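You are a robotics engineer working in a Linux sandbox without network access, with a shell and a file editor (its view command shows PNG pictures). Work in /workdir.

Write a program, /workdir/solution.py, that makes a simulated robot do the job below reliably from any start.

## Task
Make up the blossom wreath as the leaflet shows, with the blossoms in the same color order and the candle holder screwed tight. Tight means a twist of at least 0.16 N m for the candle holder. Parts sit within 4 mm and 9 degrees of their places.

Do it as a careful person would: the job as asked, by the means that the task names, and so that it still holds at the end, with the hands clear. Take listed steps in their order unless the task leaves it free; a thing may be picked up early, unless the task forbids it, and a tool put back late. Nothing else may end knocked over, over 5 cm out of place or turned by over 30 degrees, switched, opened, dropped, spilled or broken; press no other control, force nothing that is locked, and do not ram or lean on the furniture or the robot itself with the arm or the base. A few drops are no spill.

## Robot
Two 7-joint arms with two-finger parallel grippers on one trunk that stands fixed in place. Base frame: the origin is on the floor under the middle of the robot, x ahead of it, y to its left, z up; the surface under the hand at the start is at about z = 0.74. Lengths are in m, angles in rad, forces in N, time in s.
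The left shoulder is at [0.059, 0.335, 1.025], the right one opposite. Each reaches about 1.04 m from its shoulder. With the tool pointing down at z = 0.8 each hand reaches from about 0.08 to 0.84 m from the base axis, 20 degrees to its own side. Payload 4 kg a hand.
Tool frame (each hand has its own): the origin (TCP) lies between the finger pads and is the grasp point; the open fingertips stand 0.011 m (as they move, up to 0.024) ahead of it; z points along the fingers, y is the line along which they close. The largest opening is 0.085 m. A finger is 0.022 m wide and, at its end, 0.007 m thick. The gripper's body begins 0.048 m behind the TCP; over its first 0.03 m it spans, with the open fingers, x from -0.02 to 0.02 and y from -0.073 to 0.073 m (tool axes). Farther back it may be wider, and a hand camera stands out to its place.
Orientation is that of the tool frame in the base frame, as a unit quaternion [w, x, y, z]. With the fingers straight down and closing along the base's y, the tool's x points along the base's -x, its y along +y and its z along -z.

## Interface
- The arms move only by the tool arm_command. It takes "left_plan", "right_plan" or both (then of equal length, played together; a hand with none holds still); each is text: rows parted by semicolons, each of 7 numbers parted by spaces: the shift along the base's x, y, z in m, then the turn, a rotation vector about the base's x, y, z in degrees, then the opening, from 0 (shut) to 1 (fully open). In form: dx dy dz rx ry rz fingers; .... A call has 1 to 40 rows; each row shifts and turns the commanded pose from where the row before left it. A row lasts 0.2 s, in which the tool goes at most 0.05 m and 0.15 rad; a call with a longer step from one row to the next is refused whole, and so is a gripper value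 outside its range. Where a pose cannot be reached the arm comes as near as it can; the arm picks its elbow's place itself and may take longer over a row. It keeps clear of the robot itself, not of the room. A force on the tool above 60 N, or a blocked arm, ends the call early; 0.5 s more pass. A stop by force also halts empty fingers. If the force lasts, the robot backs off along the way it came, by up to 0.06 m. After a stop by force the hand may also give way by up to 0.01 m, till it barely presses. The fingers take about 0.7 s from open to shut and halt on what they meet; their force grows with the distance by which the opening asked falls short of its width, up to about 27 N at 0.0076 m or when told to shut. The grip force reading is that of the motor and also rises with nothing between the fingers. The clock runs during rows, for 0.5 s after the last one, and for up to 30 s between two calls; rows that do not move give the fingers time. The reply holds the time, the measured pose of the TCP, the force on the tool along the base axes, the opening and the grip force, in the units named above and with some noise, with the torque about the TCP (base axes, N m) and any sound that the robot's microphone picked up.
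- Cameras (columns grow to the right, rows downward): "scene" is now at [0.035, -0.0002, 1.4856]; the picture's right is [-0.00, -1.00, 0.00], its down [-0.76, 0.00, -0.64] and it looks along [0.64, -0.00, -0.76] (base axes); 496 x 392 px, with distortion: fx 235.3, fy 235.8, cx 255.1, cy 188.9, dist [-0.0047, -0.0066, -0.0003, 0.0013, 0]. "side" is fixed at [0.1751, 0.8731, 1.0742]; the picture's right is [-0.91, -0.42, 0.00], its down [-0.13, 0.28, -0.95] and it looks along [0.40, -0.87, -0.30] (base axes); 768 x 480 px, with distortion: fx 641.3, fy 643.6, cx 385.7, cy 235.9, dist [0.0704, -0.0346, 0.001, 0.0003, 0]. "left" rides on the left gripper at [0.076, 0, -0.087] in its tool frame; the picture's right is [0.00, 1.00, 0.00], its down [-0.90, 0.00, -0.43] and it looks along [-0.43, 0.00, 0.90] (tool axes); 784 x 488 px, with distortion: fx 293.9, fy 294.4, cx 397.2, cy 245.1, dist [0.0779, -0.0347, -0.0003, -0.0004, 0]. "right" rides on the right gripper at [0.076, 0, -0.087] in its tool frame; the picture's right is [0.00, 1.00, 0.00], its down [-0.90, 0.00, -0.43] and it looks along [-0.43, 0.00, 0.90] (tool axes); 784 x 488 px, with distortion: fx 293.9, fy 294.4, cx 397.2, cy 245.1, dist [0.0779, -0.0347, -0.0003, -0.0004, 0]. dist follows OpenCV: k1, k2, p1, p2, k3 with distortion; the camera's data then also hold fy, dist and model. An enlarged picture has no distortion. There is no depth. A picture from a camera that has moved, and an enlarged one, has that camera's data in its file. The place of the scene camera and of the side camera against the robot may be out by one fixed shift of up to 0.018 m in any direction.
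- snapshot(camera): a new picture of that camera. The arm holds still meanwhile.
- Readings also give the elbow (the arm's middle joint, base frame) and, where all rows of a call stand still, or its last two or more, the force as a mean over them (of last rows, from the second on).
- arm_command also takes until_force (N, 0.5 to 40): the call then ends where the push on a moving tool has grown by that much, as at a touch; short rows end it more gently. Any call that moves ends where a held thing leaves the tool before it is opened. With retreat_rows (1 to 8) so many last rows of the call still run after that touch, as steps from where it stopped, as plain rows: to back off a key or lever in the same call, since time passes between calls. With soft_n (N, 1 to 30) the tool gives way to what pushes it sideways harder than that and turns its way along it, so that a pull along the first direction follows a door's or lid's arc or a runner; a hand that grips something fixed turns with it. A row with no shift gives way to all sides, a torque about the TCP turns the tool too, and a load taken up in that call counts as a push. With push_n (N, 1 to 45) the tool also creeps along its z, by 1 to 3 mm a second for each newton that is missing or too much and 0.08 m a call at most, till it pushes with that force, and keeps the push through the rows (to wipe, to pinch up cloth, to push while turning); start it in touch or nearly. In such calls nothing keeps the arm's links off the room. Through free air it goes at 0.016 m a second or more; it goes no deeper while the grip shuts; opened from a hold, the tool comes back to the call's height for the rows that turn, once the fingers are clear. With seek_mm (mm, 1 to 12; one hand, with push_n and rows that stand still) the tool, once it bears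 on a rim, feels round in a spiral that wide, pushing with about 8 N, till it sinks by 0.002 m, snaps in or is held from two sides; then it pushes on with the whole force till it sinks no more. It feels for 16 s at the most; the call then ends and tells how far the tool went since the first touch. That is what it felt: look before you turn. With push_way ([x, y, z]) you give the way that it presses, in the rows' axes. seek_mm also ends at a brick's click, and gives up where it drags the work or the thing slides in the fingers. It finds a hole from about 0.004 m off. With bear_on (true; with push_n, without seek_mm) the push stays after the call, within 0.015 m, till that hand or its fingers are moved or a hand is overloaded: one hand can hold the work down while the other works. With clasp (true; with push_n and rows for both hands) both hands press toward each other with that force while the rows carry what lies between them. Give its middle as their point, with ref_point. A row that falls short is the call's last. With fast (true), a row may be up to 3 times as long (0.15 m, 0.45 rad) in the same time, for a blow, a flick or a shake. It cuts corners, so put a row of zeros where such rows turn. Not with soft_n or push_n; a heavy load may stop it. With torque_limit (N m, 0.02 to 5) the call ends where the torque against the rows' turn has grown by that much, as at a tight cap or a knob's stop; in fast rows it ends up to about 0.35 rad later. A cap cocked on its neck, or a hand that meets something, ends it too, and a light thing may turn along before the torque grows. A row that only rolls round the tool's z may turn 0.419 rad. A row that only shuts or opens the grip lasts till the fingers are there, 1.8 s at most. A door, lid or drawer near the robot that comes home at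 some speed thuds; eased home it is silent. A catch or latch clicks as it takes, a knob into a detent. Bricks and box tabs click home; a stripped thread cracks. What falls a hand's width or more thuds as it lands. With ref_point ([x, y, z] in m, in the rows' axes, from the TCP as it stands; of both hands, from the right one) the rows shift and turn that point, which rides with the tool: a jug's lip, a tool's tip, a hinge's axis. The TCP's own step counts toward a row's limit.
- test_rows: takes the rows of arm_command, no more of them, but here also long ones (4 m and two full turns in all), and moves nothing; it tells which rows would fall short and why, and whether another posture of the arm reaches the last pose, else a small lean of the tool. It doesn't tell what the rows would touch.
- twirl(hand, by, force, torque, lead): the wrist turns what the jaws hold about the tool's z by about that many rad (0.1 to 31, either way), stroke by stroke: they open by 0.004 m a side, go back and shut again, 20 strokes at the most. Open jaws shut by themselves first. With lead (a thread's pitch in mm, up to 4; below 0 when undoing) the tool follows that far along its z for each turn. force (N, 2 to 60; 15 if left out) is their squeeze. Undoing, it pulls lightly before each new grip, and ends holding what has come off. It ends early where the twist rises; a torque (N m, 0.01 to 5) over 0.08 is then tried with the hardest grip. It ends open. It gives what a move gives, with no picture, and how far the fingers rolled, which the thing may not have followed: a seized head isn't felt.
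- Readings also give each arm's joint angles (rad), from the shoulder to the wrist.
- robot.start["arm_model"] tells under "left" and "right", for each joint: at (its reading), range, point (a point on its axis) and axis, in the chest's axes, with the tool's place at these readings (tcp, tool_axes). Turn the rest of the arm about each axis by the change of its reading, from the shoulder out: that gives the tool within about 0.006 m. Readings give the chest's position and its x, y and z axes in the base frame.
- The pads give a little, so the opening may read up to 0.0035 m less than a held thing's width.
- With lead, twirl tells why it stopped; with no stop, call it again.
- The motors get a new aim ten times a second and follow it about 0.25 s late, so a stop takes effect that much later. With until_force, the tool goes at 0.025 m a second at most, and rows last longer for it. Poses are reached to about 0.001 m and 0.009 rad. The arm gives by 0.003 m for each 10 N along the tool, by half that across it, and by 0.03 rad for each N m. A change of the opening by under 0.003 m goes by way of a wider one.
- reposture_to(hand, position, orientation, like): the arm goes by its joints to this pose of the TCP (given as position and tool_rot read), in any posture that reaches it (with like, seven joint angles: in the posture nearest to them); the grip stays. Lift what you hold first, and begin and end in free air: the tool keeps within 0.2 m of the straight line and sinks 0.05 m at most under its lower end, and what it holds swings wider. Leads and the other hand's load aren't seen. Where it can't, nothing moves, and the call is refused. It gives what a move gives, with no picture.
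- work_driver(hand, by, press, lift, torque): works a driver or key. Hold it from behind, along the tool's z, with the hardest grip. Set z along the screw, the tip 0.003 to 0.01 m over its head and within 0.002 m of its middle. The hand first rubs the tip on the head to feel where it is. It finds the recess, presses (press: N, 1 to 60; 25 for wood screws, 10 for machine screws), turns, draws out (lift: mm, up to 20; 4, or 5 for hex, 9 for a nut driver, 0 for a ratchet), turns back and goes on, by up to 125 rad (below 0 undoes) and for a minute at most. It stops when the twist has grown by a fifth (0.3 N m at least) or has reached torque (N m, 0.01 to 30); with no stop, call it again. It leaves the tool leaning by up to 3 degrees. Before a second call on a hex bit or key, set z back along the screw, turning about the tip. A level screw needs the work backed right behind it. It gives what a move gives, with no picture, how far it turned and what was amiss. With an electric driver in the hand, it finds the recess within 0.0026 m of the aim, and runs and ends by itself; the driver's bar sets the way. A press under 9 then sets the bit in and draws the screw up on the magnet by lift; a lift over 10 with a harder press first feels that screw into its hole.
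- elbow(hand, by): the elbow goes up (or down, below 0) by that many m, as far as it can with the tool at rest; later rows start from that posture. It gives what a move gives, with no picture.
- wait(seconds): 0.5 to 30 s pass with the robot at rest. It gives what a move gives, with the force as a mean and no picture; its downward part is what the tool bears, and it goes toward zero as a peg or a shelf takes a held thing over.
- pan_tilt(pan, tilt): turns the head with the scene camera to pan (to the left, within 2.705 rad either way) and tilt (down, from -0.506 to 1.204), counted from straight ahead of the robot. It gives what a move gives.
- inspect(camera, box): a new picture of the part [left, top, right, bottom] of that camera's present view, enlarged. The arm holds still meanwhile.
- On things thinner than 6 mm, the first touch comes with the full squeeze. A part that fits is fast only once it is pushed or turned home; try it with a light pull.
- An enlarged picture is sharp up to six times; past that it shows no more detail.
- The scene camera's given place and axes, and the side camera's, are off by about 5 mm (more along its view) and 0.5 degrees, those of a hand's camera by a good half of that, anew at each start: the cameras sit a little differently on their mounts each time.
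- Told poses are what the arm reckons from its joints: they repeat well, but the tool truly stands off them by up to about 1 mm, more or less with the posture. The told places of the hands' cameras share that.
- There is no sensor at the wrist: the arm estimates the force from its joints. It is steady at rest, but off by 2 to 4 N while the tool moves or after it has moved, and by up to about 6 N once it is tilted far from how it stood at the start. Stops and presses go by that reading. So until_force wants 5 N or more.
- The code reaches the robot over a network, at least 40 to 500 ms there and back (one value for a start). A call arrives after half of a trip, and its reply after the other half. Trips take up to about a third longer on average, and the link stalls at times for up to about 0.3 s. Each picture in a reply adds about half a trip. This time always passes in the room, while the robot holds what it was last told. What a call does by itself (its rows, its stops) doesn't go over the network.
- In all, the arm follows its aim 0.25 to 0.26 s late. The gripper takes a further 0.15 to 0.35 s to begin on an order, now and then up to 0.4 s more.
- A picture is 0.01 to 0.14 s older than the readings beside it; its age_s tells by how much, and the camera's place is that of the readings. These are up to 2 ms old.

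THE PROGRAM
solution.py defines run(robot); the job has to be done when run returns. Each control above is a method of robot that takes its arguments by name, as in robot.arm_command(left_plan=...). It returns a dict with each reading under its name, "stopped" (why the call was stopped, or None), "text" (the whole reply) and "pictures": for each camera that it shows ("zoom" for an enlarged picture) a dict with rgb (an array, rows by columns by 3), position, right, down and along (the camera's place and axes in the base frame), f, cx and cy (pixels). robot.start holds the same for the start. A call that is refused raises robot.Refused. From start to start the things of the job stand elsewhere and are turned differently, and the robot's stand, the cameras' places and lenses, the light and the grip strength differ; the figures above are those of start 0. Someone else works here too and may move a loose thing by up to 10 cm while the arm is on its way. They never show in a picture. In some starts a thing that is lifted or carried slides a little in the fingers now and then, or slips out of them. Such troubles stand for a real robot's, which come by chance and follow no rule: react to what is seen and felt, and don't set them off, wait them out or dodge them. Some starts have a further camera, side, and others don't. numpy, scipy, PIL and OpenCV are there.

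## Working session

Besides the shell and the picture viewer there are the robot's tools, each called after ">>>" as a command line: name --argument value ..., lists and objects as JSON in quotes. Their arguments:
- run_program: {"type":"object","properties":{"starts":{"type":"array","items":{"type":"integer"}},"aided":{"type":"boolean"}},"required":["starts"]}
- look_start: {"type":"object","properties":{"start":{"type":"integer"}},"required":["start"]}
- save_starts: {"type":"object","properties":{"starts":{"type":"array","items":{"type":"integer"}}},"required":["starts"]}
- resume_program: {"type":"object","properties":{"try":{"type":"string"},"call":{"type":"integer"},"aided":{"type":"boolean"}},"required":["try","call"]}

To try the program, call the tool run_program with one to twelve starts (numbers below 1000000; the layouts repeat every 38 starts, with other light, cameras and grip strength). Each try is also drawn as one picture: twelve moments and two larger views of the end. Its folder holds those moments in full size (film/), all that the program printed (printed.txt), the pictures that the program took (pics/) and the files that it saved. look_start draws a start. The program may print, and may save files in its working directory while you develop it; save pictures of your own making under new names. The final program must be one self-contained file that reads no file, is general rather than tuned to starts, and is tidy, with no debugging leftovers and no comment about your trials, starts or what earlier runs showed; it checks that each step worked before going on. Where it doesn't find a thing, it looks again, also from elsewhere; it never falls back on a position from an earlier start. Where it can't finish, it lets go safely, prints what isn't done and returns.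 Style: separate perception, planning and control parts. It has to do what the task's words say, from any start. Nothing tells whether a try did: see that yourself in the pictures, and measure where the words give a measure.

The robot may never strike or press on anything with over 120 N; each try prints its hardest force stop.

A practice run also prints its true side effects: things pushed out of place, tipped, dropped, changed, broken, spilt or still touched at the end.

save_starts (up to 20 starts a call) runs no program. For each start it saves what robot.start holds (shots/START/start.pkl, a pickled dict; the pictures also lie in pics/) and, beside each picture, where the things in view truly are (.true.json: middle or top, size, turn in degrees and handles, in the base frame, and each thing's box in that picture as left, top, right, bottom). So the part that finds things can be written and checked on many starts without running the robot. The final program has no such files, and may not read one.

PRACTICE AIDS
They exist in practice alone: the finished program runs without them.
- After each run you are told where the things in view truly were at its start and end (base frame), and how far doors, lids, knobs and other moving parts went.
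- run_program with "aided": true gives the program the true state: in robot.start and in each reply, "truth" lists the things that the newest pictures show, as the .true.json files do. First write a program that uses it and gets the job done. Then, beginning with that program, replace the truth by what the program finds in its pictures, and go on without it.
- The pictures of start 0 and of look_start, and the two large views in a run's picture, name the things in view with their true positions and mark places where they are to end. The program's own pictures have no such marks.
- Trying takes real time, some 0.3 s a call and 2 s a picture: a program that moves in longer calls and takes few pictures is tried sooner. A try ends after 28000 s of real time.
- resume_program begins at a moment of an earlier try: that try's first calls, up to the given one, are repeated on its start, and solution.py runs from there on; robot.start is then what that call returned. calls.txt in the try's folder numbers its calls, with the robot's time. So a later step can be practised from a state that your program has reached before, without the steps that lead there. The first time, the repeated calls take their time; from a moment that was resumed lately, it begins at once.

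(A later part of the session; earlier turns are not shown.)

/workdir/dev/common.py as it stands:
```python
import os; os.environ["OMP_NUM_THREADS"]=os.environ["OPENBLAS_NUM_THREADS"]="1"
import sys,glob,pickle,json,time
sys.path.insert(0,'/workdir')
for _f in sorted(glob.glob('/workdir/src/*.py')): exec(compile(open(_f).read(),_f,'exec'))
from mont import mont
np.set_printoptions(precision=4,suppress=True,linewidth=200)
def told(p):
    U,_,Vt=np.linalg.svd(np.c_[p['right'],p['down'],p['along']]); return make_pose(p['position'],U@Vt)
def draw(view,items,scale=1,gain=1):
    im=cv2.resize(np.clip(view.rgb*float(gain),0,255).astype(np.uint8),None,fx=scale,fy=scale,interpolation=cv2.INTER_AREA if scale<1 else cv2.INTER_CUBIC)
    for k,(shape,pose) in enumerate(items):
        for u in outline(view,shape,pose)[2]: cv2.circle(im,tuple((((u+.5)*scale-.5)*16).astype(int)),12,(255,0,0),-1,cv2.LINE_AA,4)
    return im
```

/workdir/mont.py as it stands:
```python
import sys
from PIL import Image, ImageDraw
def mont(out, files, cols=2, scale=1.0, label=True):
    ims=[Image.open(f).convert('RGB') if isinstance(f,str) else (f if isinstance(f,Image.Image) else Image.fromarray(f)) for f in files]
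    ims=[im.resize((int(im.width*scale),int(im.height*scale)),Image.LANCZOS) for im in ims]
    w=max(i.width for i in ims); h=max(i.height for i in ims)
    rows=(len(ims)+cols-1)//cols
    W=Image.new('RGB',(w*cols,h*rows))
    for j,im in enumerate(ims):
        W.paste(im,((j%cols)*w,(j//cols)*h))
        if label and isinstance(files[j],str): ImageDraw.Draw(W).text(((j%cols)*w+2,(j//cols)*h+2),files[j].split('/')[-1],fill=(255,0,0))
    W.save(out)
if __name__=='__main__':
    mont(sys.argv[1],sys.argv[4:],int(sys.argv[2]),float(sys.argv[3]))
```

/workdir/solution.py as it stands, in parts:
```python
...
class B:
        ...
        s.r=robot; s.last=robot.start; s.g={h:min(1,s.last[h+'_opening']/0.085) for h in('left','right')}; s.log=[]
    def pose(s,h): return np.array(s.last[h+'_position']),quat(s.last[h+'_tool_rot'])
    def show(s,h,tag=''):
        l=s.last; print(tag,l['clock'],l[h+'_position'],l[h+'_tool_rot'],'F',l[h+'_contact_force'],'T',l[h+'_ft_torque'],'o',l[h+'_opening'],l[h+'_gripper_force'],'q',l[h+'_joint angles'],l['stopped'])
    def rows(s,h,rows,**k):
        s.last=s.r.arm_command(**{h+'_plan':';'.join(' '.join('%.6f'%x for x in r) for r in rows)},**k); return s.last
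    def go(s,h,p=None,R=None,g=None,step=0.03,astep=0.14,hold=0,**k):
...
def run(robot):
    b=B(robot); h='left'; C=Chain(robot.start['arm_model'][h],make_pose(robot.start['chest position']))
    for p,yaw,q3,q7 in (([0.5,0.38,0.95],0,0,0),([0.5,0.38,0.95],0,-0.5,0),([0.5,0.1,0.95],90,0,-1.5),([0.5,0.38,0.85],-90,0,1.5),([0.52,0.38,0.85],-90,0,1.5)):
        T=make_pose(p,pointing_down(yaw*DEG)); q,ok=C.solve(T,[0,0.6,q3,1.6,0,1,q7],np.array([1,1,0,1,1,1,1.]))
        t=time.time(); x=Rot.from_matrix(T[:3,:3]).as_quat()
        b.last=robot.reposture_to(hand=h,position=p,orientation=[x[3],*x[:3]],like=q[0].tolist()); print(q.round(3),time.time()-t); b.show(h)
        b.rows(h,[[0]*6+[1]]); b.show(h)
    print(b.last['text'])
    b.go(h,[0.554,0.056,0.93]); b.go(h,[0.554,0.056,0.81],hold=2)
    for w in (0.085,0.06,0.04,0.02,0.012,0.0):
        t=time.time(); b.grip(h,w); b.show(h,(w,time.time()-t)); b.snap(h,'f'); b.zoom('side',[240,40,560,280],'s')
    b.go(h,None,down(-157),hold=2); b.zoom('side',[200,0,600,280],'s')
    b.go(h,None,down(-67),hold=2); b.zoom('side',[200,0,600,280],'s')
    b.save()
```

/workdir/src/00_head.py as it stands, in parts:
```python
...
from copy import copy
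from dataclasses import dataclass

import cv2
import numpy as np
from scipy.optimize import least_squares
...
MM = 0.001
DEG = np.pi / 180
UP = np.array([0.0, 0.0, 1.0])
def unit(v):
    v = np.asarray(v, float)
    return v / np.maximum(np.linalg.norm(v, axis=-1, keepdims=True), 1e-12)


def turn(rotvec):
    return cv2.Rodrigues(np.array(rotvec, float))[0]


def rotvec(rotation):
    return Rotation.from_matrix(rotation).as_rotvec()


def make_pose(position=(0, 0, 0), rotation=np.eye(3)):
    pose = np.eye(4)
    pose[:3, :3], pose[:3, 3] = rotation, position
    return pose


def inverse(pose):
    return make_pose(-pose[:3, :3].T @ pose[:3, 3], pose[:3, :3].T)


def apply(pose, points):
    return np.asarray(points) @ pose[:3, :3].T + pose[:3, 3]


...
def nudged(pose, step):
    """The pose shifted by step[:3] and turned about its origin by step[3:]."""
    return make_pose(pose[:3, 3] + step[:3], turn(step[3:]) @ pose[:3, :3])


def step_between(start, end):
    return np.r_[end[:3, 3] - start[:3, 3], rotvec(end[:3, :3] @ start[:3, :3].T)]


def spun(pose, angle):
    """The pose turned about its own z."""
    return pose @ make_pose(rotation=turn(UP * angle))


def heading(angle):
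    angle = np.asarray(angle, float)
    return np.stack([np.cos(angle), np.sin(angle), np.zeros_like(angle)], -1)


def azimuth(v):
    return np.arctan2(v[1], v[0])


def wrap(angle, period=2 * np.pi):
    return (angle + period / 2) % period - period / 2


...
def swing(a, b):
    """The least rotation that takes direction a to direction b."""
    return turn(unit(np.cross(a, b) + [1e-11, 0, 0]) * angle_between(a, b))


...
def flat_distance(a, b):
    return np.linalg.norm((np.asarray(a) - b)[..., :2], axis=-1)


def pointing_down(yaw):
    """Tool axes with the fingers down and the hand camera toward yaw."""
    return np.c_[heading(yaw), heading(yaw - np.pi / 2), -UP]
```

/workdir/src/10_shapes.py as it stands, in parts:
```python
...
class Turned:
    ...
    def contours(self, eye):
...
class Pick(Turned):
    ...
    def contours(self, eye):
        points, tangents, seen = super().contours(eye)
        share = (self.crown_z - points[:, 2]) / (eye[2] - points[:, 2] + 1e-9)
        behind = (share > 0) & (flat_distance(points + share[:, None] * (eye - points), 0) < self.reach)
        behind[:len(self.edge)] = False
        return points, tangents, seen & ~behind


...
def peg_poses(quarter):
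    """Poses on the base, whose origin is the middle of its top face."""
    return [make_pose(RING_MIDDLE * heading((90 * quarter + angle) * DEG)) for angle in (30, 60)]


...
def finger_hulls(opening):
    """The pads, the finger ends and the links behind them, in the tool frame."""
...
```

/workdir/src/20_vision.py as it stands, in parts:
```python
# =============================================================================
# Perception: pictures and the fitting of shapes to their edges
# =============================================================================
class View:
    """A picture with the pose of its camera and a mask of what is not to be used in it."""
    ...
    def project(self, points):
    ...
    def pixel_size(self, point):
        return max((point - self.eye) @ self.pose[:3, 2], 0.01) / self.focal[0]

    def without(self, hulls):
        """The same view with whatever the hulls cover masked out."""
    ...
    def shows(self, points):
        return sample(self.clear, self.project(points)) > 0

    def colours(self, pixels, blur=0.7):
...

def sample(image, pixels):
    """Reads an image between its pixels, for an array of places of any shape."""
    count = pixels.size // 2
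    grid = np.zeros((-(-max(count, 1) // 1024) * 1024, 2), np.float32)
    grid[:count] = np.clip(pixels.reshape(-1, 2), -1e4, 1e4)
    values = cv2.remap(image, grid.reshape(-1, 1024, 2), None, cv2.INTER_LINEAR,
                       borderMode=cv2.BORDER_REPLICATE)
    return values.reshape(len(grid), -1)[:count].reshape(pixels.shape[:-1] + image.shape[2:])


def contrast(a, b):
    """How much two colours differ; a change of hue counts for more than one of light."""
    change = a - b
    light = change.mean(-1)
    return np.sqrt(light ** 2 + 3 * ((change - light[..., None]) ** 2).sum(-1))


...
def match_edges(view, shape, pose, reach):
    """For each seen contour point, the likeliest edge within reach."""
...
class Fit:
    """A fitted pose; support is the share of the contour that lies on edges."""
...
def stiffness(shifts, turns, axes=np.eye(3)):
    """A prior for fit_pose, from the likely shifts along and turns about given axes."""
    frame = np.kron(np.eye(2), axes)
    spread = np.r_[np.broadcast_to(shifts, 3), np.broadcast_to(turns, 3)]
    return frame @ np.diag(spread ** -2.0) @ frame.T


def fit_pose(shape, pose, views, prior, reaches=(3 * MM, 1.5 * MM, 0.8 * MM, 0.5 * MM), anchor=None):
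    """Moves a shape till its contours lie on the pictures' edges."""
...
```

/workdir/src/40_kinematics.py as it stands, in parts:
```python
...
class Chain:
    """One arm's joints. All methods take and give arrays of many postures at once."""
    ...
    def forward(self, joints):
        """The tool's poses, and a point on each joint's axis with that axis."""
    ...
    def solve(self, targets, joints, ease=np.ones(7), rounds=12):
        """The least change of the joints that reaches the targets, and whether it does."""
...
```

View /workdir/v/a.png

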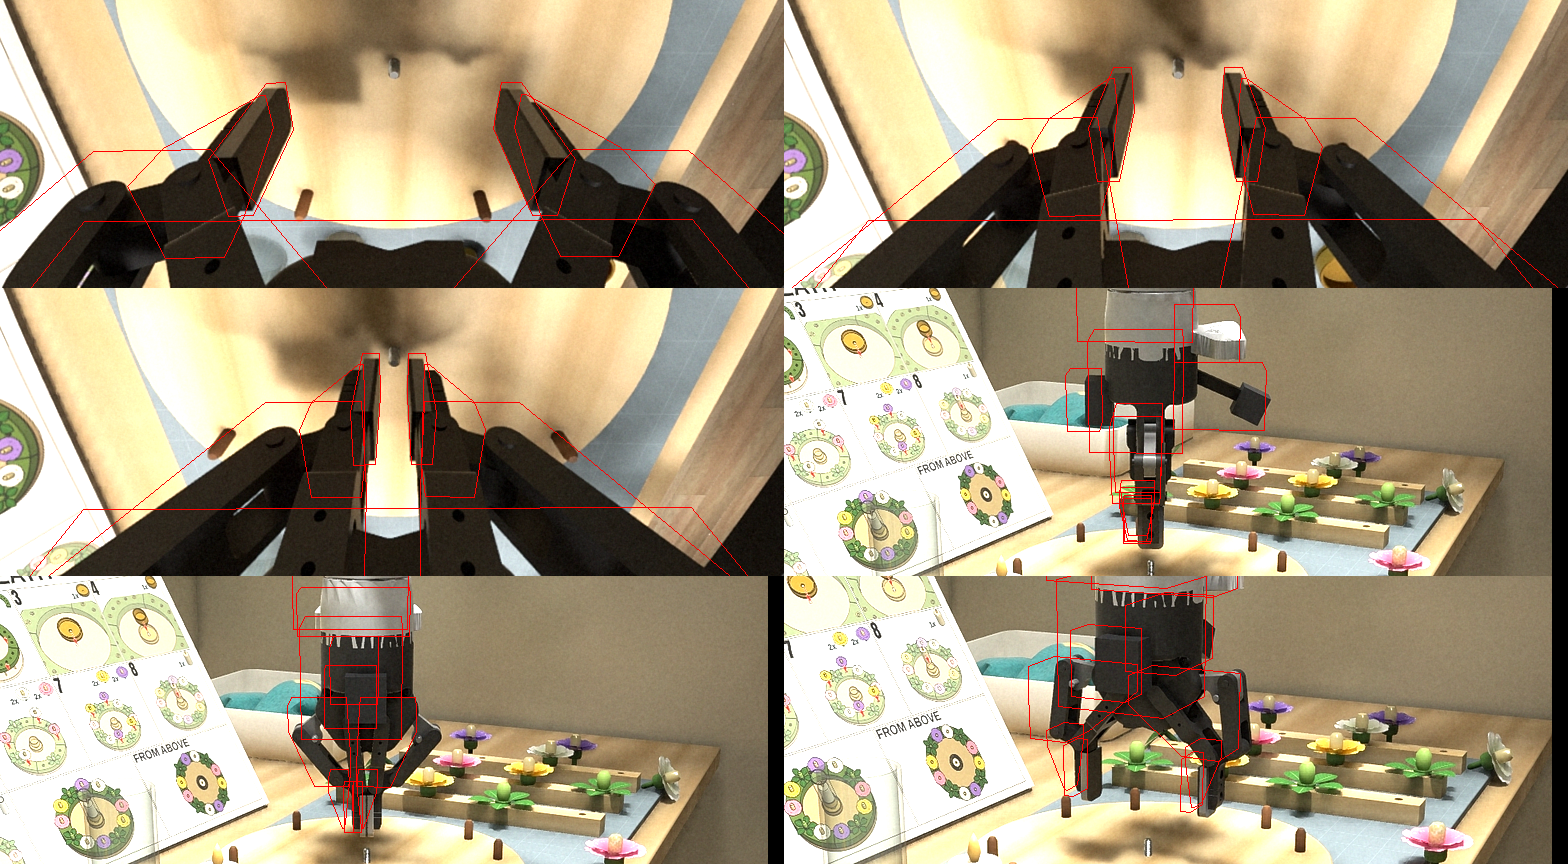

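```bash
cd /workdir; cat >> src/40_kinematics.py <<'E'

    def follow(self, poses, joints):
        """The postures that the arm takes along a path, or None where it can't."""
        track = []
        for pose in poses:
            joints, reached = self.solve(pose, joints, rounds=4)
            if not reached[0]:
                return None
            track.append(joints[0])
        return np.array(track)

    def strain(self, joints, strip):
        """How bad postures are. The arm is to stay over the strip (least y, greatest y)."""
        joints = np.atleast_2d(joints)
        points = self.forward(joints)[1]
        elbow, wrist = points[:, 3], points[:, 5]
        slack = np.minimum(joints - self.low, self.high - joints)
        sideways = np.c_[elbow[:, 1], wrist[:, 1]]
        outside = np.maximum(0, np.maximum(strip[0] - sideways, sideways - strip[1])).max(1)
        cost = (outside / 0.015) ** 2 + (np.maximum(0, 0.4 - slack) ** 2).sum(1) * 15
        cost += np.maximum(0, 0.3 - abs(joints[:, 5])) * 4
        barred = (slack.min(1) < 0.08) | (elbow[:, 2] < points[:, 1, 2] + 0.05) | (wrist[:, 0] < 0.14)
        return np.where(barred, np.inf, cost)

    def postures(self, targets, strip):
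        """For each tool pose, the best posture with the elbow up, and its cost."""
        swivels = np.array([0, -0.5, 0.5, -1.0, 1.0])
        targets = np.repeat(np.reshape(targets, (-1, 4, 4)), len(swivels), 0)
        joints = np.tile([0, 0.6, 0, 1.6, 0, 0.95, 0], (len(targets), 1))
        joints[:, 2] = np.resize(swivels, len(targets))
        hand_length = np.linalg.norm(self.tool[:3, 3] - self.points[5])
        wanted = targets[:, :3, 3] - hand_length * targets[:, :3, 2] - self.points[0]
        present = self.forward(joints)[1][:, 5] - self.points[0]
        joints[:, 0] = wrap(azimuth(wanted.T) - azimuth(present.T)) * self.axes[0, 2]
        poses, _, axes = self.forward(joints)
        rest = poses[:, :3, :3].transpose(0, 2, 1) @ targets[:, :3, :3]
        joints[:, 6] = (np.arctan2(rest[:, 1, 0] - rest[:, 0, 1], rest[:, 0, 0] + rest[:, 1, 1])
                        * (axes[:, 6] * poses[:, :3, 2]).sum(1))
        fixed_swivel = 1.0 - np.eye(7)[2]
        joints = self.solve(targets, joints, fixed_swivel, rounds=10)[0]
        flipped = joints * [1, 1, 1, 1, 1, -1, 1] + [0, 0, 0, 0, np.pi, 0, np.pi]
        joints = np.stack([joints, flipped], 1).reshape(-1, 7)
        joints, reached = self.solve(np.repeat(targets, 2, 0), joints, fixed_swivel, rounds=4)
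        joints = wrap(joints)
        cost = self.strain(joints, strip) + 0.4 * abs(joints[:, 2]) + 0.2 * abs(joints[:, 4])
        cost = np.where(reached, cost, np.inf).reshape(-1, 2 * len(swivels))
        best = np.arange(len(cost)), cost.argmin(1)
        return joints.reshape(len(cost), -1, 7)[best], cost[best]
E
cat > src/45_paths.py <<'E'
# =============================================================================
# Planning: free room and paths
# =============================================================================


def cloud(hulls, spacing):
    """Points on the edges and diagonals of hulls, about one in each cell of that size."""
    points = np.concatenate([np.linspace(a, b, int(np.linalg.norm(a - b) / spacing) + 2)
                             for hull in hulls for a, b in combinations(hull, 2)])
    points = np.concatenate(list(hulls) + [points])
    return points[np.unique(np.round(points / spacing), axis=0, return_index=True)[1]]


@lru_cache(maxsize=None)
def hand_cloud(opening_mm):
    """Points of the fingers' ends, and of the rest of the hand, in the tool frame."""
    fingers = finger_hulls(opening_mm * MM)
    return cloud(fingers[:4], 6 * MM), cloud(fingers[4:] + HAND_HULLS, 16 * MM)


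class HeightMap:
    """The height of whatever stands on the table, over a grid."""

    CELL, CORNER, SIZE = 3 * MM, np.array([-0.1, -1.0]), (670, 440)

    def __init__(self, ground, hulls):
        heights = np.full(self.SIZE, ground, np.float32)
        for hull in sorted(hulls, key=lambda h: h[:, 2].max()):
            cv2.fillConvexPoly(heights, cv2.convexHull(self.cells(hull)), float(max(ground, hull[:, 2].max())))
        self._grown = {0: heights}

    def cells(self, points):
        cells = np.round((points[..., :2] - self.CORNER) / self.CELL).astype(np.int32)
        return np.clip(cells, 0, np.array(self.SIZE[::-1], np.int32) - 1)

    def clearance(self, poses, points, berth):
        """For each pose, the least height of its points over anything within berth of them."""
        grow = int(round(berth / self.CELL))
        if grow not in self._grown:
            disc = cv2.getStructuringElement(cv2.MORPH_ELLIPSE, (2 * grow + 1,) * 2)
            self._grown[grow] = cv2.dilate(self._grown[0], disc)
        poses = np.reshape(poses, (-1, 4, 4))
        placed = points @ poses[:, :3, :3].transpose(0, 2, 1) + poses[:, None, :3, 3]
        cells = self.cells(placed)
        return (placed[..., 2] - self._grown[grow][cells[..., 1], cells[..., 0]]).min(1)


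def straight(start, end, pace, spin=0.14):
    """Poses from start (left out) to end, at most pace and spin apart."""
    step = step_between(start, end)
    count = int(np.ceil(max(np.linalg.norm(step[:3]) / pace, np.linalg.norm(step[3:]) / spin, 1e-9)))
    return [nudged(start, step * k / count) for k in range(1, count + 1)]


def roll_between(start, end):
    """The turn about the tool's z that is left once that axis is swung into place."""
    rest = (swing(start[:3, 2], end[:3, 2]) @ start[:3, :3]).T @ end[:3, :3]
    return np.arctan2(rest[1, 0], rest[0, 0])


def sweep(start, end, roll, bow, pace):
    """Poses from start to end that roll the tool by roll and bow out sideways by bow."""
    way = end[:3, 3] - start[:3, 3]
    lean = rotvec(swing(start[:3, 2], end[:3, 2]))
    count = int(max((np.linalg.norm(way) + abs(bow)) / pace, np.hypot(np.linalg.norm(lean), roll) / 0.14)) + 1
    aside = bow * unit(np.cross(way, UP))
    return np.array([spun(nudged(start, np.r_[s * way + np.sin(np.pi * s) * aside, s * lean]), s * roll)
                     for s in np.linspace(0, 1, count + 1)])


def lifted_over(heights, poses, points, gap):
    """The poses raised into one arch that keeps the points gap above everything."""
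    needed = poses[:, 2, 3] + np.maximum(0, gap - heights.clearance(poses, points, 15 * MM))
    poses = poses.copy()
    poses[:, 2, 3] = np.minimum(np.maximum.accumulate(needed), np.maximum.accumulate(needed[::-1])[::-1])
    return poses


def plan_route(chain, joints, start, end, heights, points, strip, pace, gap=15 * MM):
    """A clear path that the arm can follow from its posture, or None."""
    short = roll_between(start, end)
    bearable = max(chain.strain(joints, strip)[0], chain.postures(end, strip)[1][0]) + 0.7
    bows = np.array([0, -0.15, 0.15, -0.3, 0.3, -0.45, 0.45]) * min(0.3, flat_distance(start[:3, 3], end[:3, 3]))
    for roll in (short, short - np.copysign(2 * np.pi, short)):
        arches = [lifted_over(heights, sweep(start, end, roll, bow, pace), points, gap) for bow in bows]
        arch = arches[np.argmin([a[:, 2, 3].max() + 0.25 * abs(bow) for a, bow in zip(arches, bows)])]
        path = [start]
        for pose in [*arch, end]:
            if np.abs(step_between(path[-1], pose)).max() > 1e-5:
                path += straight(path[-1], pose, min(1.3 * pace, 0.049), 0.148)
        track = chain.follow(path, joints)
        if track is not None and chain.strain(track, strip).max() <= min(bearable, 1e3):
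            return path[1:]
    return None


def viewpoint(eye, target, yaw, mount):
    """The tool pose that puts its camera at eye, with the target well clear of the fingers."""
    upright = pointing_down(yaw)
    sight = upright @ [-np.sin(14 * DEG), 0, np.cos(14 * DEG)]
    rotation = swing(sight, unit(target - eye)) @ upright
    return make_pose(eye - rotation @ mount[:3, 3], rotation)
E
cat > src/60_arm.py <<'E'
# =============================================================================
# Control: an arm with its gripper and camera
# =============================================================================


class Trouble(Exception):
    """A step did not work out."""


class Link:
    """The robot and its newest readings."""

    def __init__(self, robot):
        self.robot, self.readings = robot, robot.start

    def call(self, tool, **arguments):
        try:
            reply = getattr(self.robot, tool)(**arguments)
        except self.robot.Refused as refusal:
            raise Trouble(f"{tool} was refused: {refusal}") from refusal
        if "clock" in reply:
            self.readings = reply
        return reply

    def enlarge(self, camera, whole, points):
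        """A picture of the part of a camera's whole view that holds the points."""
        size = np.array(whole.rgb.shape[1::-1])
        pixels = np.clip(whole.project(points), 0, size)
        half = size * np.clip((np.ptp(pixels, axis=0) / size).max(), 1 / 6, 1) / 2
        middle = np.clip((pixels.min(0) + pixels.max(0)) / 2, half, size - half)
        box = np.round(np.r_[middle - half, middle + half]).astype(int).tolist()
        return self.call("inspect", camera=camera, box=box)["pictures"]["zoom"]


class Arm:
    """aim and width are the commanded pose and opening; mount is the camera's pose on the tool."""

    def __init__(self, link, name):
        self.link, self.name = link, name
        start = link.readings
        chest = make_pose(start["chest position"], np.array(start["chest axes"]).T)
        self.chain = Chain(link.robot.start["arm_model"][name], chest)
        self.side = 1 if name == "left" else -1
        self.aim, self.width = self.pose, min(self.opening, WIDEST)
        self.whole = start["pictures"][name]
        self.mount = inverse(self.pose) @ told_pose(self.whole)

    def reading(self, key):
        return np.array(self.link.readings[f"{self.name}_{key}"])

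    @property
    def pose(self):
        return make_pose(self.reading("position"), Rotation.from_quat(np.roll(self.reading("tool_rot"), -1)).as_matrix())

    @property
    def joints(self):
        return self.reading("joint angles")

    @property
    def opening(self):
        return float(self.reading("opening"))

    @property
    def force(self):
        return self.reading("contact_force")

    def run(self, poses, rest=0, **options):
        """Goes through the poses, one a row, and rests. Tells why it was stopped, if it was."""
        poses = list(poses)
        poses += [poses[-1] if poses else self.aim] * rest
        for first in range(0, len(poses), 40):
            batch = poses[first:first + 40]
            rows = [np.r_[step_between(a, b) / [1, 1, 1, DEG, DEG, DEG], self.width / WIDEST]
                    for a, b in zip([self.aim] + batch, batch)]
            plan = "; ".join(" ".join(f"{value:.6f}" for value in row) for row in rows)
            stopped = self.link.call("arm_command", **{f"{self.name}_plan": plan}, **options)["stopped"]
            self.aim = self.pose if stopped else batch[-1]
            if stopped:
                return stopped
        return None

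    def slide(self, pose, pace, rest=0, **options):
        return self.run(straight(self.aim, pose, pace), rest, **options)

    def set_width(self, width, rest=1):
        self.width = float(np.clip(width, 0, WIDEST))
        self.run([], rest)

    def reposture(self, pose, joints):
        self.link.call("reposture_to", hand=self.name, position=pose[:3, 3].tolist(), like=joints.tolist(),
                       orientation=np.roll(Rotation.from_matrix(pose[:3, :3]).as_quat(), 1).tolist())
        self.aim = self.pose

    def look(self, points):
        """An enlarged view of the points, with the fingers masked out."""
        camera = self.pose @ self.mount
        picture = self.link.enlarge(self.name, View(self.whole, camera), points)
        return View(picture, camera).without(apply(self.pose, h) for h in finger_hulls(self.opening) + [PALM])
E
python3 - <<'E'
s=open('/workdir/src/00_head.py').read().replace("from dataclasses import dataclass\n","from dataclasses import dataclass\nfrom functools import lru_cache\nfrom itertools import combinations\n"); open('/workdir/src/00_head.py','w').write(s)
s=open('/workdir/src/20_vision.py').read()
s=s.replace('''def sample(image''','''def told_pose(picture):
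    axes = np.c_[picture["right"], picture["down"], picture["along"]]
    return make_pose(picture["position"], turn(rotvec(axes)))


def sample(image''')
s+='''

def edge_scores(view, shape, reference, poses, coarseness):
    """How well a shape's contours lie on edges in each of many poses near a reference.

    Gives the summed edge strength and the number of points seen, for each pose.
    """
    points, tangents, seen = shape.contours(apply(inverse(reference), view.eye))
    ends = np.stack([points[seen], points[seen] + 1e-4 * tangents[seen]])[:, ::max(1, seen.sum() // 100)]
    placed = ends[:, None] @ poses[:, :3, :3].transpose(0, 2, 1) + poses[:, None, :3, 3]
    pixels, ahead = view.project(placed)
    along = unit(ahead - pixels)
    blur = 2 ** (np.round(2 * np.log2(max(0.7, coarseness / view.pixel_size(reference[:3, 3])))) / 2)
    across = 1.3 * blur * along[..., ::-1] * [1, -1]
    a, b, c, d = view.colours(pixels + np.stack([across, -across, 1.3 * blur * along, -1.3 * blur * along]), blur)
    strength, slant = contrast(a, b) ** 2, contrast(c, d) ** 2
    floor = (2 * shape.faint * ((a + b).mean(-1) / 2 + 40)) ** 2
    shown = sample(view.clear, pixels) > 0
    return (shown * strength / (strength + 6 * slant + floor)).sum(1), shown.sum(1)


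def grid(*axes):
    return np.stack(np.meshgrid(*axes, indexing="ij"), -1).reshape(-1, len(axes))


def spread(half, step):
    count = int(np.ceil(half / step - 1e-9))
    return np.arange(-count, count + 1) * step


def best_shift(shape, pose, views, shifts, coarseness):
    """The best of the pose's shifted copies."""
    poses = np.tile(pose, (len(shifts), 1, 1))
    poses[:, :3, 3] += shifts
    total, count = np.sum([edge_scores(view, shape, pose, poses, coarseness) for view in views], 0)
    scores = total / (count + 40)
    return Fit(poses[scores.argmax()], scores.max())


def best_of(fits):
    return max(fits, key=lambda fit: fit.support)
'''
open('/workdir/src/20_vision.py','w').write(s)
E
cat > src/25_base.py <<'E'
# =============================================================================
# Perception: the wreath base, and the cameras' calibration on it
# =============================================================================


def find_base(views, height):
    """The base's place, roughly and without its turn, by its round edge."""
    shifts = grid(spread(0.06, 0.012), spread(0.06, 0.012), [0])
    tiles = grid(np.arange(0.25, 0.8, 0.13), spread(0.39, 0.13), [height])
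    rough = best_of(best_shift(BASE_RIM, make_pose(tile), views, shifts, 7 * MM) for tile in tiles)
    return best_shift(BASE_RIM, rough.pose, views, shifts / 4, 5 * MM)


def fit_bare_base(view, rough):
    """The pose of the base in one view, from a place that is up to a few cm off."""
    shifts = grid(spread(0.03, 0.005), spread(0.03, 0.005), spread(0.024, 0.008))
    pose = best_shift(BASE_RIM, rough, [view], shifts, 3 * MM).pose
    pose = fit_pose(BASE_RIM, pose, [view], stiffness(0.02, 1e-4), (6 * MM, 3 * MM, 2 * MM)).pose
    angles = np.arange(-45, 45, 0.5) * DEG
    pegs = np.array([p[:3, 3] + z * UP for k in range(4) for p in peg_poses(k) for z in (4 * MM, 12 * MM)])
    places = np.array([apply(spun(pose, angle), pegs) for angle in angles])
    shown = view.shows(places)
    light = np.log(view.colours(view.project(places), 2 * MM / view.pixel_size(pose[:3, 3]))[..., 1] + 10)
    pose = spun(pose, angles[((light * shown).sum(1) / np.maximum(shown.sum(1), 1)).argmin()])
    return fit_pose(BARE_BASE, pose, [view], stiffness(0.02, 0.05), (4 * MM, 3 * MM, 2 * MM, MM, MM))


def calibrate(tools, views, bases, mount):
    """The camera's pose on the tool, and the base's pose, from views of the bare base."""
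    matches = [match_edges(view, BARE_BASE, base, MM) for view, base in zip(views, bases)]

    def misses(x):
        errors = [x[:6] / 0.01, x[12:] / np.resize([1e-4] * 3 + [7e-4] * 3, len(x) - 12)]
        for tool, edges, slack in zip(tools, matches, x[12:].reshape(-1, 6)):
            edges.view.pose = nudged(tool, slack) @ nudged(mount, x[:6])
            errors.append(edges.misses(nudged(bases[0], x[6:12])) * np.sqrt(edges.weights))
        return np.concatenate(errors)

    for edges, base in zip(matches, bases):
        on_rim = edges.index < len(BASE_RIM.points)
        edges.weights = edges.weights * np.where(on_rim, 0.05, 1) / (1 + edges.misses(base) ** 2) ** 2
    x = least_squares(misses, np.zeros(12 + 6 * len(views)), x_scale=MM).x
    return nudged(mount, x[:6]), nudged(bases[0], x[6:12])
E
cat > dev/t.py <<'E'
from common import *
for i in range(20):
    d=pickle.load(open(f'shots/{i}/start.pkl','rb')); t=time.time()
    tr=[x for x in json.load(open(f'shots/{i}/pics/000_scene.true.json'))['things'] if x['name']=='wreath base'][0]['centre']
    f=find_base([View(p,told_pose(p)) for c,p in d['pictures'].items() if c!='side'],0.76)
    print(i,(f.pose[:3,3]-tr).round(3),f.support.round(2),round(time.time()-t,1),end=' | ')
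E
python3 dev/t.py
cat > dev/collect.py <<'E'
import pickle,time
def run(robot):
    link=Link(robot); arms=[Arm(link,n) for n in('left','right')]; out={'start':robot.start['truth']}
    base=find_base([View(p,told_pose(p)) for c,p in robot.start['pictures'].items() if c!='side'],0.76).pose
    c=base[:3,3].copy(); strip=(c[1]-0.53,c[1]+0.6); H=HeightMap(0.865,[])
    def travel(a,T,rest=2):
        path=plan_route(a.chain,a.joints,a.aim,T,H,np.concatenate(hand_cloud(85)),strip,0.045)
        if path is None:
            q,cost=a.chain.postures(T,strip); print('reposture',a.name,T[:3,3],cost,a.joints,q)
            if not np.isfinite(cost[0]): return
            a.reposture(T,q[0]); path=[]
        s=a.run(path,rest)
        if s or np.linalg.norm(a.pose[:3,3]-T[:3,3])>0.002: print('short',s,a.pose[:3,3]-T[:3,3])
    def park(a): travel(a,make_pose([0.40,c[1]+a.side*0.42,1.05],pointing_down(-a.side*90*DEG)),0)
    park(arms[1])
    for a in arms:
        tools,views,bases=[],[],[]
        for yaw,lean,dist in ((160,14,0.30),(70,-6,0.28),(-20,14,0.26),(70,38,0.30)):
            yaw*=-a.side*DEG; eye=c+dist*(heading(yaw)*np.sin(lean*DEG)+UP*np.cos(lean*DEG))
            travel(a,viewpoint(eye,c,yaw,a.mount)); v=a.look(c+arc(0.15,0,16)[0]); f=fit_bare_base(v,base); base=f.pose
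            tools.append(a.pose); views.append(v); bases.append(f.pose); print(a.name,f.pose[:3,3].round(4),round(f.support,2))
        m0=a.mount; a.mount,base=calibrate(tools,views,bases,a.mount); c=base[:3,3].copy()
        print('CAL',a.name,(step_between(m0,a.mount)*1000).round(1),c.round(4),(rotvec(base[:3,:3])/DEG).round(2))
        out[a.name+'_cal']=views; out[a.name+'_base']=base; S=[]
        for dx,dy in ((0.07,0),(-0.07,0),(-0.07,0.19),(0.07,0.19),(0.07,0.38),(-0.07,0.38)):
            eye=c+[dx,a.side*dy,0.31]; tg=c+[dx,a.side*(dy+0.077),0]
            travel(a,viewpoint(eye,tg,-a.side*90*DEG,a.mount)); S.append(a.look(tg+np.array([[-0.27-dx,0,0],[0.27-dx,0,0]])))
        out[a.name+'_survey']=S; park(a)
    w=link.call('snapshot',camera='scene')['pictures']['scene']; W=View(w,told_pose(w)); out['scene']=W
    p=link.enlarge('scene',W,c+np.array([[0.15,0.3,0],[0.15,-0.3,0],[0.4,0,0.3]])); out['leaflet']=View(p,told_pose(p))
    for k,v in out.items():
        for x in (v if isinstance(v,list) else [v]):
            if isinstance(x,View): x._smoothed={}
    out={k:([x.__dict__ if isinstance(x,View) else x for x in v] if isinstance(v,list) else v.__dict__ if isinstance(v,View) else v) for k,v in out.items()}
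    pickle.dump(out,open('survey.pkl','wb'))
E
cat src/*.py dev/collect.py > solution.py
```

```text
0 [-0.005 -0.002 -0.004] 0.54 1.0 | 1 [-0.004 -0.001 -0.004] 0.6 1.0 | 2 [ 0.001  0.005 -0.004] 0.57 1.0 | 3 [ 0.004  0.003 -0.004] 0.58 0.9 | 4 [-0.003 -0.004 -0.004] 0.68 0.9 | 5 [ 0.    -0.004 -0.004] 0.71 0.8 | 6 [ 0.005  0.005 -0.004] 0.6 0.9 | 7 [-0.004 -0.003 -0.004] 0.58 0.9 | 8 [-0.003 -0.003 -0.004] 0.72 0.7 | 9 [-0.002  0.    -0.004] 0.67 0.6 | 10 [ 0.001  0.001 -0.004] 0.68 0.6 | 11 [-0.001  0.003 -0.004] 0.57 0.6 | 12 [ 0.005  0.    -0.004] 0.66 0.6 | 13 [-0.002  0.001 -0.004] 0.68 0.5 | 14 [-0.002 -0.001 -0.004] 0.65 0.6 | 15 [-0.004  0.006 -0.004] 0.58 0.6 | 16 [ 0.003 -0.001 -0.004] 0.69 0.6 | 17 [-0.002  0.    -0.004] 0.54 0.6 | 18 [-0.008  0.    -0.004] 0.66 0.6 | 19 [-0.003 -0.003 -0.004] 0.56 0.6 | 
```

>>> run_program --starts '[0]' --aided true

```text
start 0: the program ran to its end; ended at 57 s after 43 calls; force stops 0; side effects: none; picture: runs/006_start0/film.png
truly, at the start (base frame, m): wreath base middle [0.554, 0.056, 0.764], turned -90.0 degrees; ring quarter middle [0.43, 0.382, 0.757], turned 0.0 degrees; ring quarter middle [0.506, 0.381, 0.757], turned 0.0 degrees; ring quarter middle [0.582, 0.381, 0.757], turned 0.0 degrees; ring quarter middle [0.658, 0.38, 0.757], turned 0.0 degrees; blossom pick middle [0.364, -0.041, 0.762], turned -101.0 degrees; leaf pick middle [0.419, -0.236, 0.769], turned -61.0 degrees; blossom pick middle [0.497, -0.319, 0.772], turned -32.0 degrees; blossom pick middle [0.618, -0.398, 0.762], turned 37.0 degrees; leaf pick middle [0.501, -0.147, 0.769], turned 26.0 degrees; blossom pick middle [0.578, -0.149, 0.772], turned 55.0 degrees; blossom pick middle [0.577, -0.234, 0.772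], turned 84.0 degrees; leaf pick middle [0.657, -0.146, 0.769], turned 113.0 degrees; blossom pick middle [0.375, -0.328, 0.759], turned -123.0 degrees; blossom pick middle [0.489, -0.403, 0.762], turned 34.0 degrees; leaf pick middle [0.697, -0.302, 0.762], turned -82.0 degrees
truly, at the end (base frame, m): wreath base middle [0.554, 0.056, 0.764], turned -90.0 degrees; ring quarter middle [0.43, 0.382, 0.757], turned 0.0 degrees; ring quarter middle [0.506, 0.381, 0.757], turned 0.0 degrees; ring quarter middle [0.582, 0.381, 0.757], turned 0.0 degrees; ring quarter middle [0.658, 0.38, 0.757], turned 0.0 degrees; blossom pick middle [0.364, -0.041, 0.762], turned -101.0 degrees; leaf pick middle [0.419, -0.236, 0.769], turned -61.0 degrees; blossom pick middle [0.497, -0.319, 0.772], turned -32.0 degrees; blossom pick middle [0.618, -0.398, 0.762], turned 37.0 degrees; leaf pick middle [0.501, -0.147, 0.769], turned 26.0 degrees; blossom pick middle [0.578, -0.149, 0.772], turned 55.0 degrees; blossom pick middle [0.577, -0.234, 0.772], turned 84.0 degrees; leaf pick middle [0.657, -0.146, 0.769], turned 113.0 degrees; blossom pick middle [0.375, -0.328, 0.759], turned -123.0 degrees; blossom pick middle [0.489, -0.403, 0.762], turned 34.0 degrees; leaf pick middle [0.697, -0.302, 0.762], turned -82.0 degrees
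left [0.555  0.0543 0.7589] 0.83
left [0.5562 0.0561 0.7592] 0.84
left [0.5538 0.0585 0.7594] 0.84
reposture left [ 0.5762547  -0.02234357  0.94851627] [inf] [ 0.653  0.677  0.229  1.29  -0.154  1.19  -0.764] [[ 0.6975273   1.46620406  0.         -0.4         0.27460872  2.42134607
   0.68772853]]
left [0.5539 0.0585 0.7596] 0.83
CAL left [-0.2  2.4 -1.8  1.7 -0.2 -1.9] [0.5543 0.0564 0.7613] [ 0.04  0.03 -0.46]
short None [-0.00150496  0.00052959 -0.00122563]
right [0.5528 0.0588 0.7685] 0.86
right [0.5568 0.056  0.769 ] 0.81
right [0.5569 0.0534 0.7686] 0.86
reposture right [0.58015521 0.13137063 0.94986563] [inf] [ 0.668  0.843 -0.035  0.948  0.03   1.349 -1.049] [[ 0.79827471  1.49044223  0.         -0.4         0.18003034  2.41918606
   0.51389109]]
right [0.557  0.0535 0.7687] 0.86
CAL right [-2.9 -0.8  6.2  4.2  0.1 -1.7] [0.5549 0.056  0.7626] [-0.03 -0.05 -0.4 ]
```

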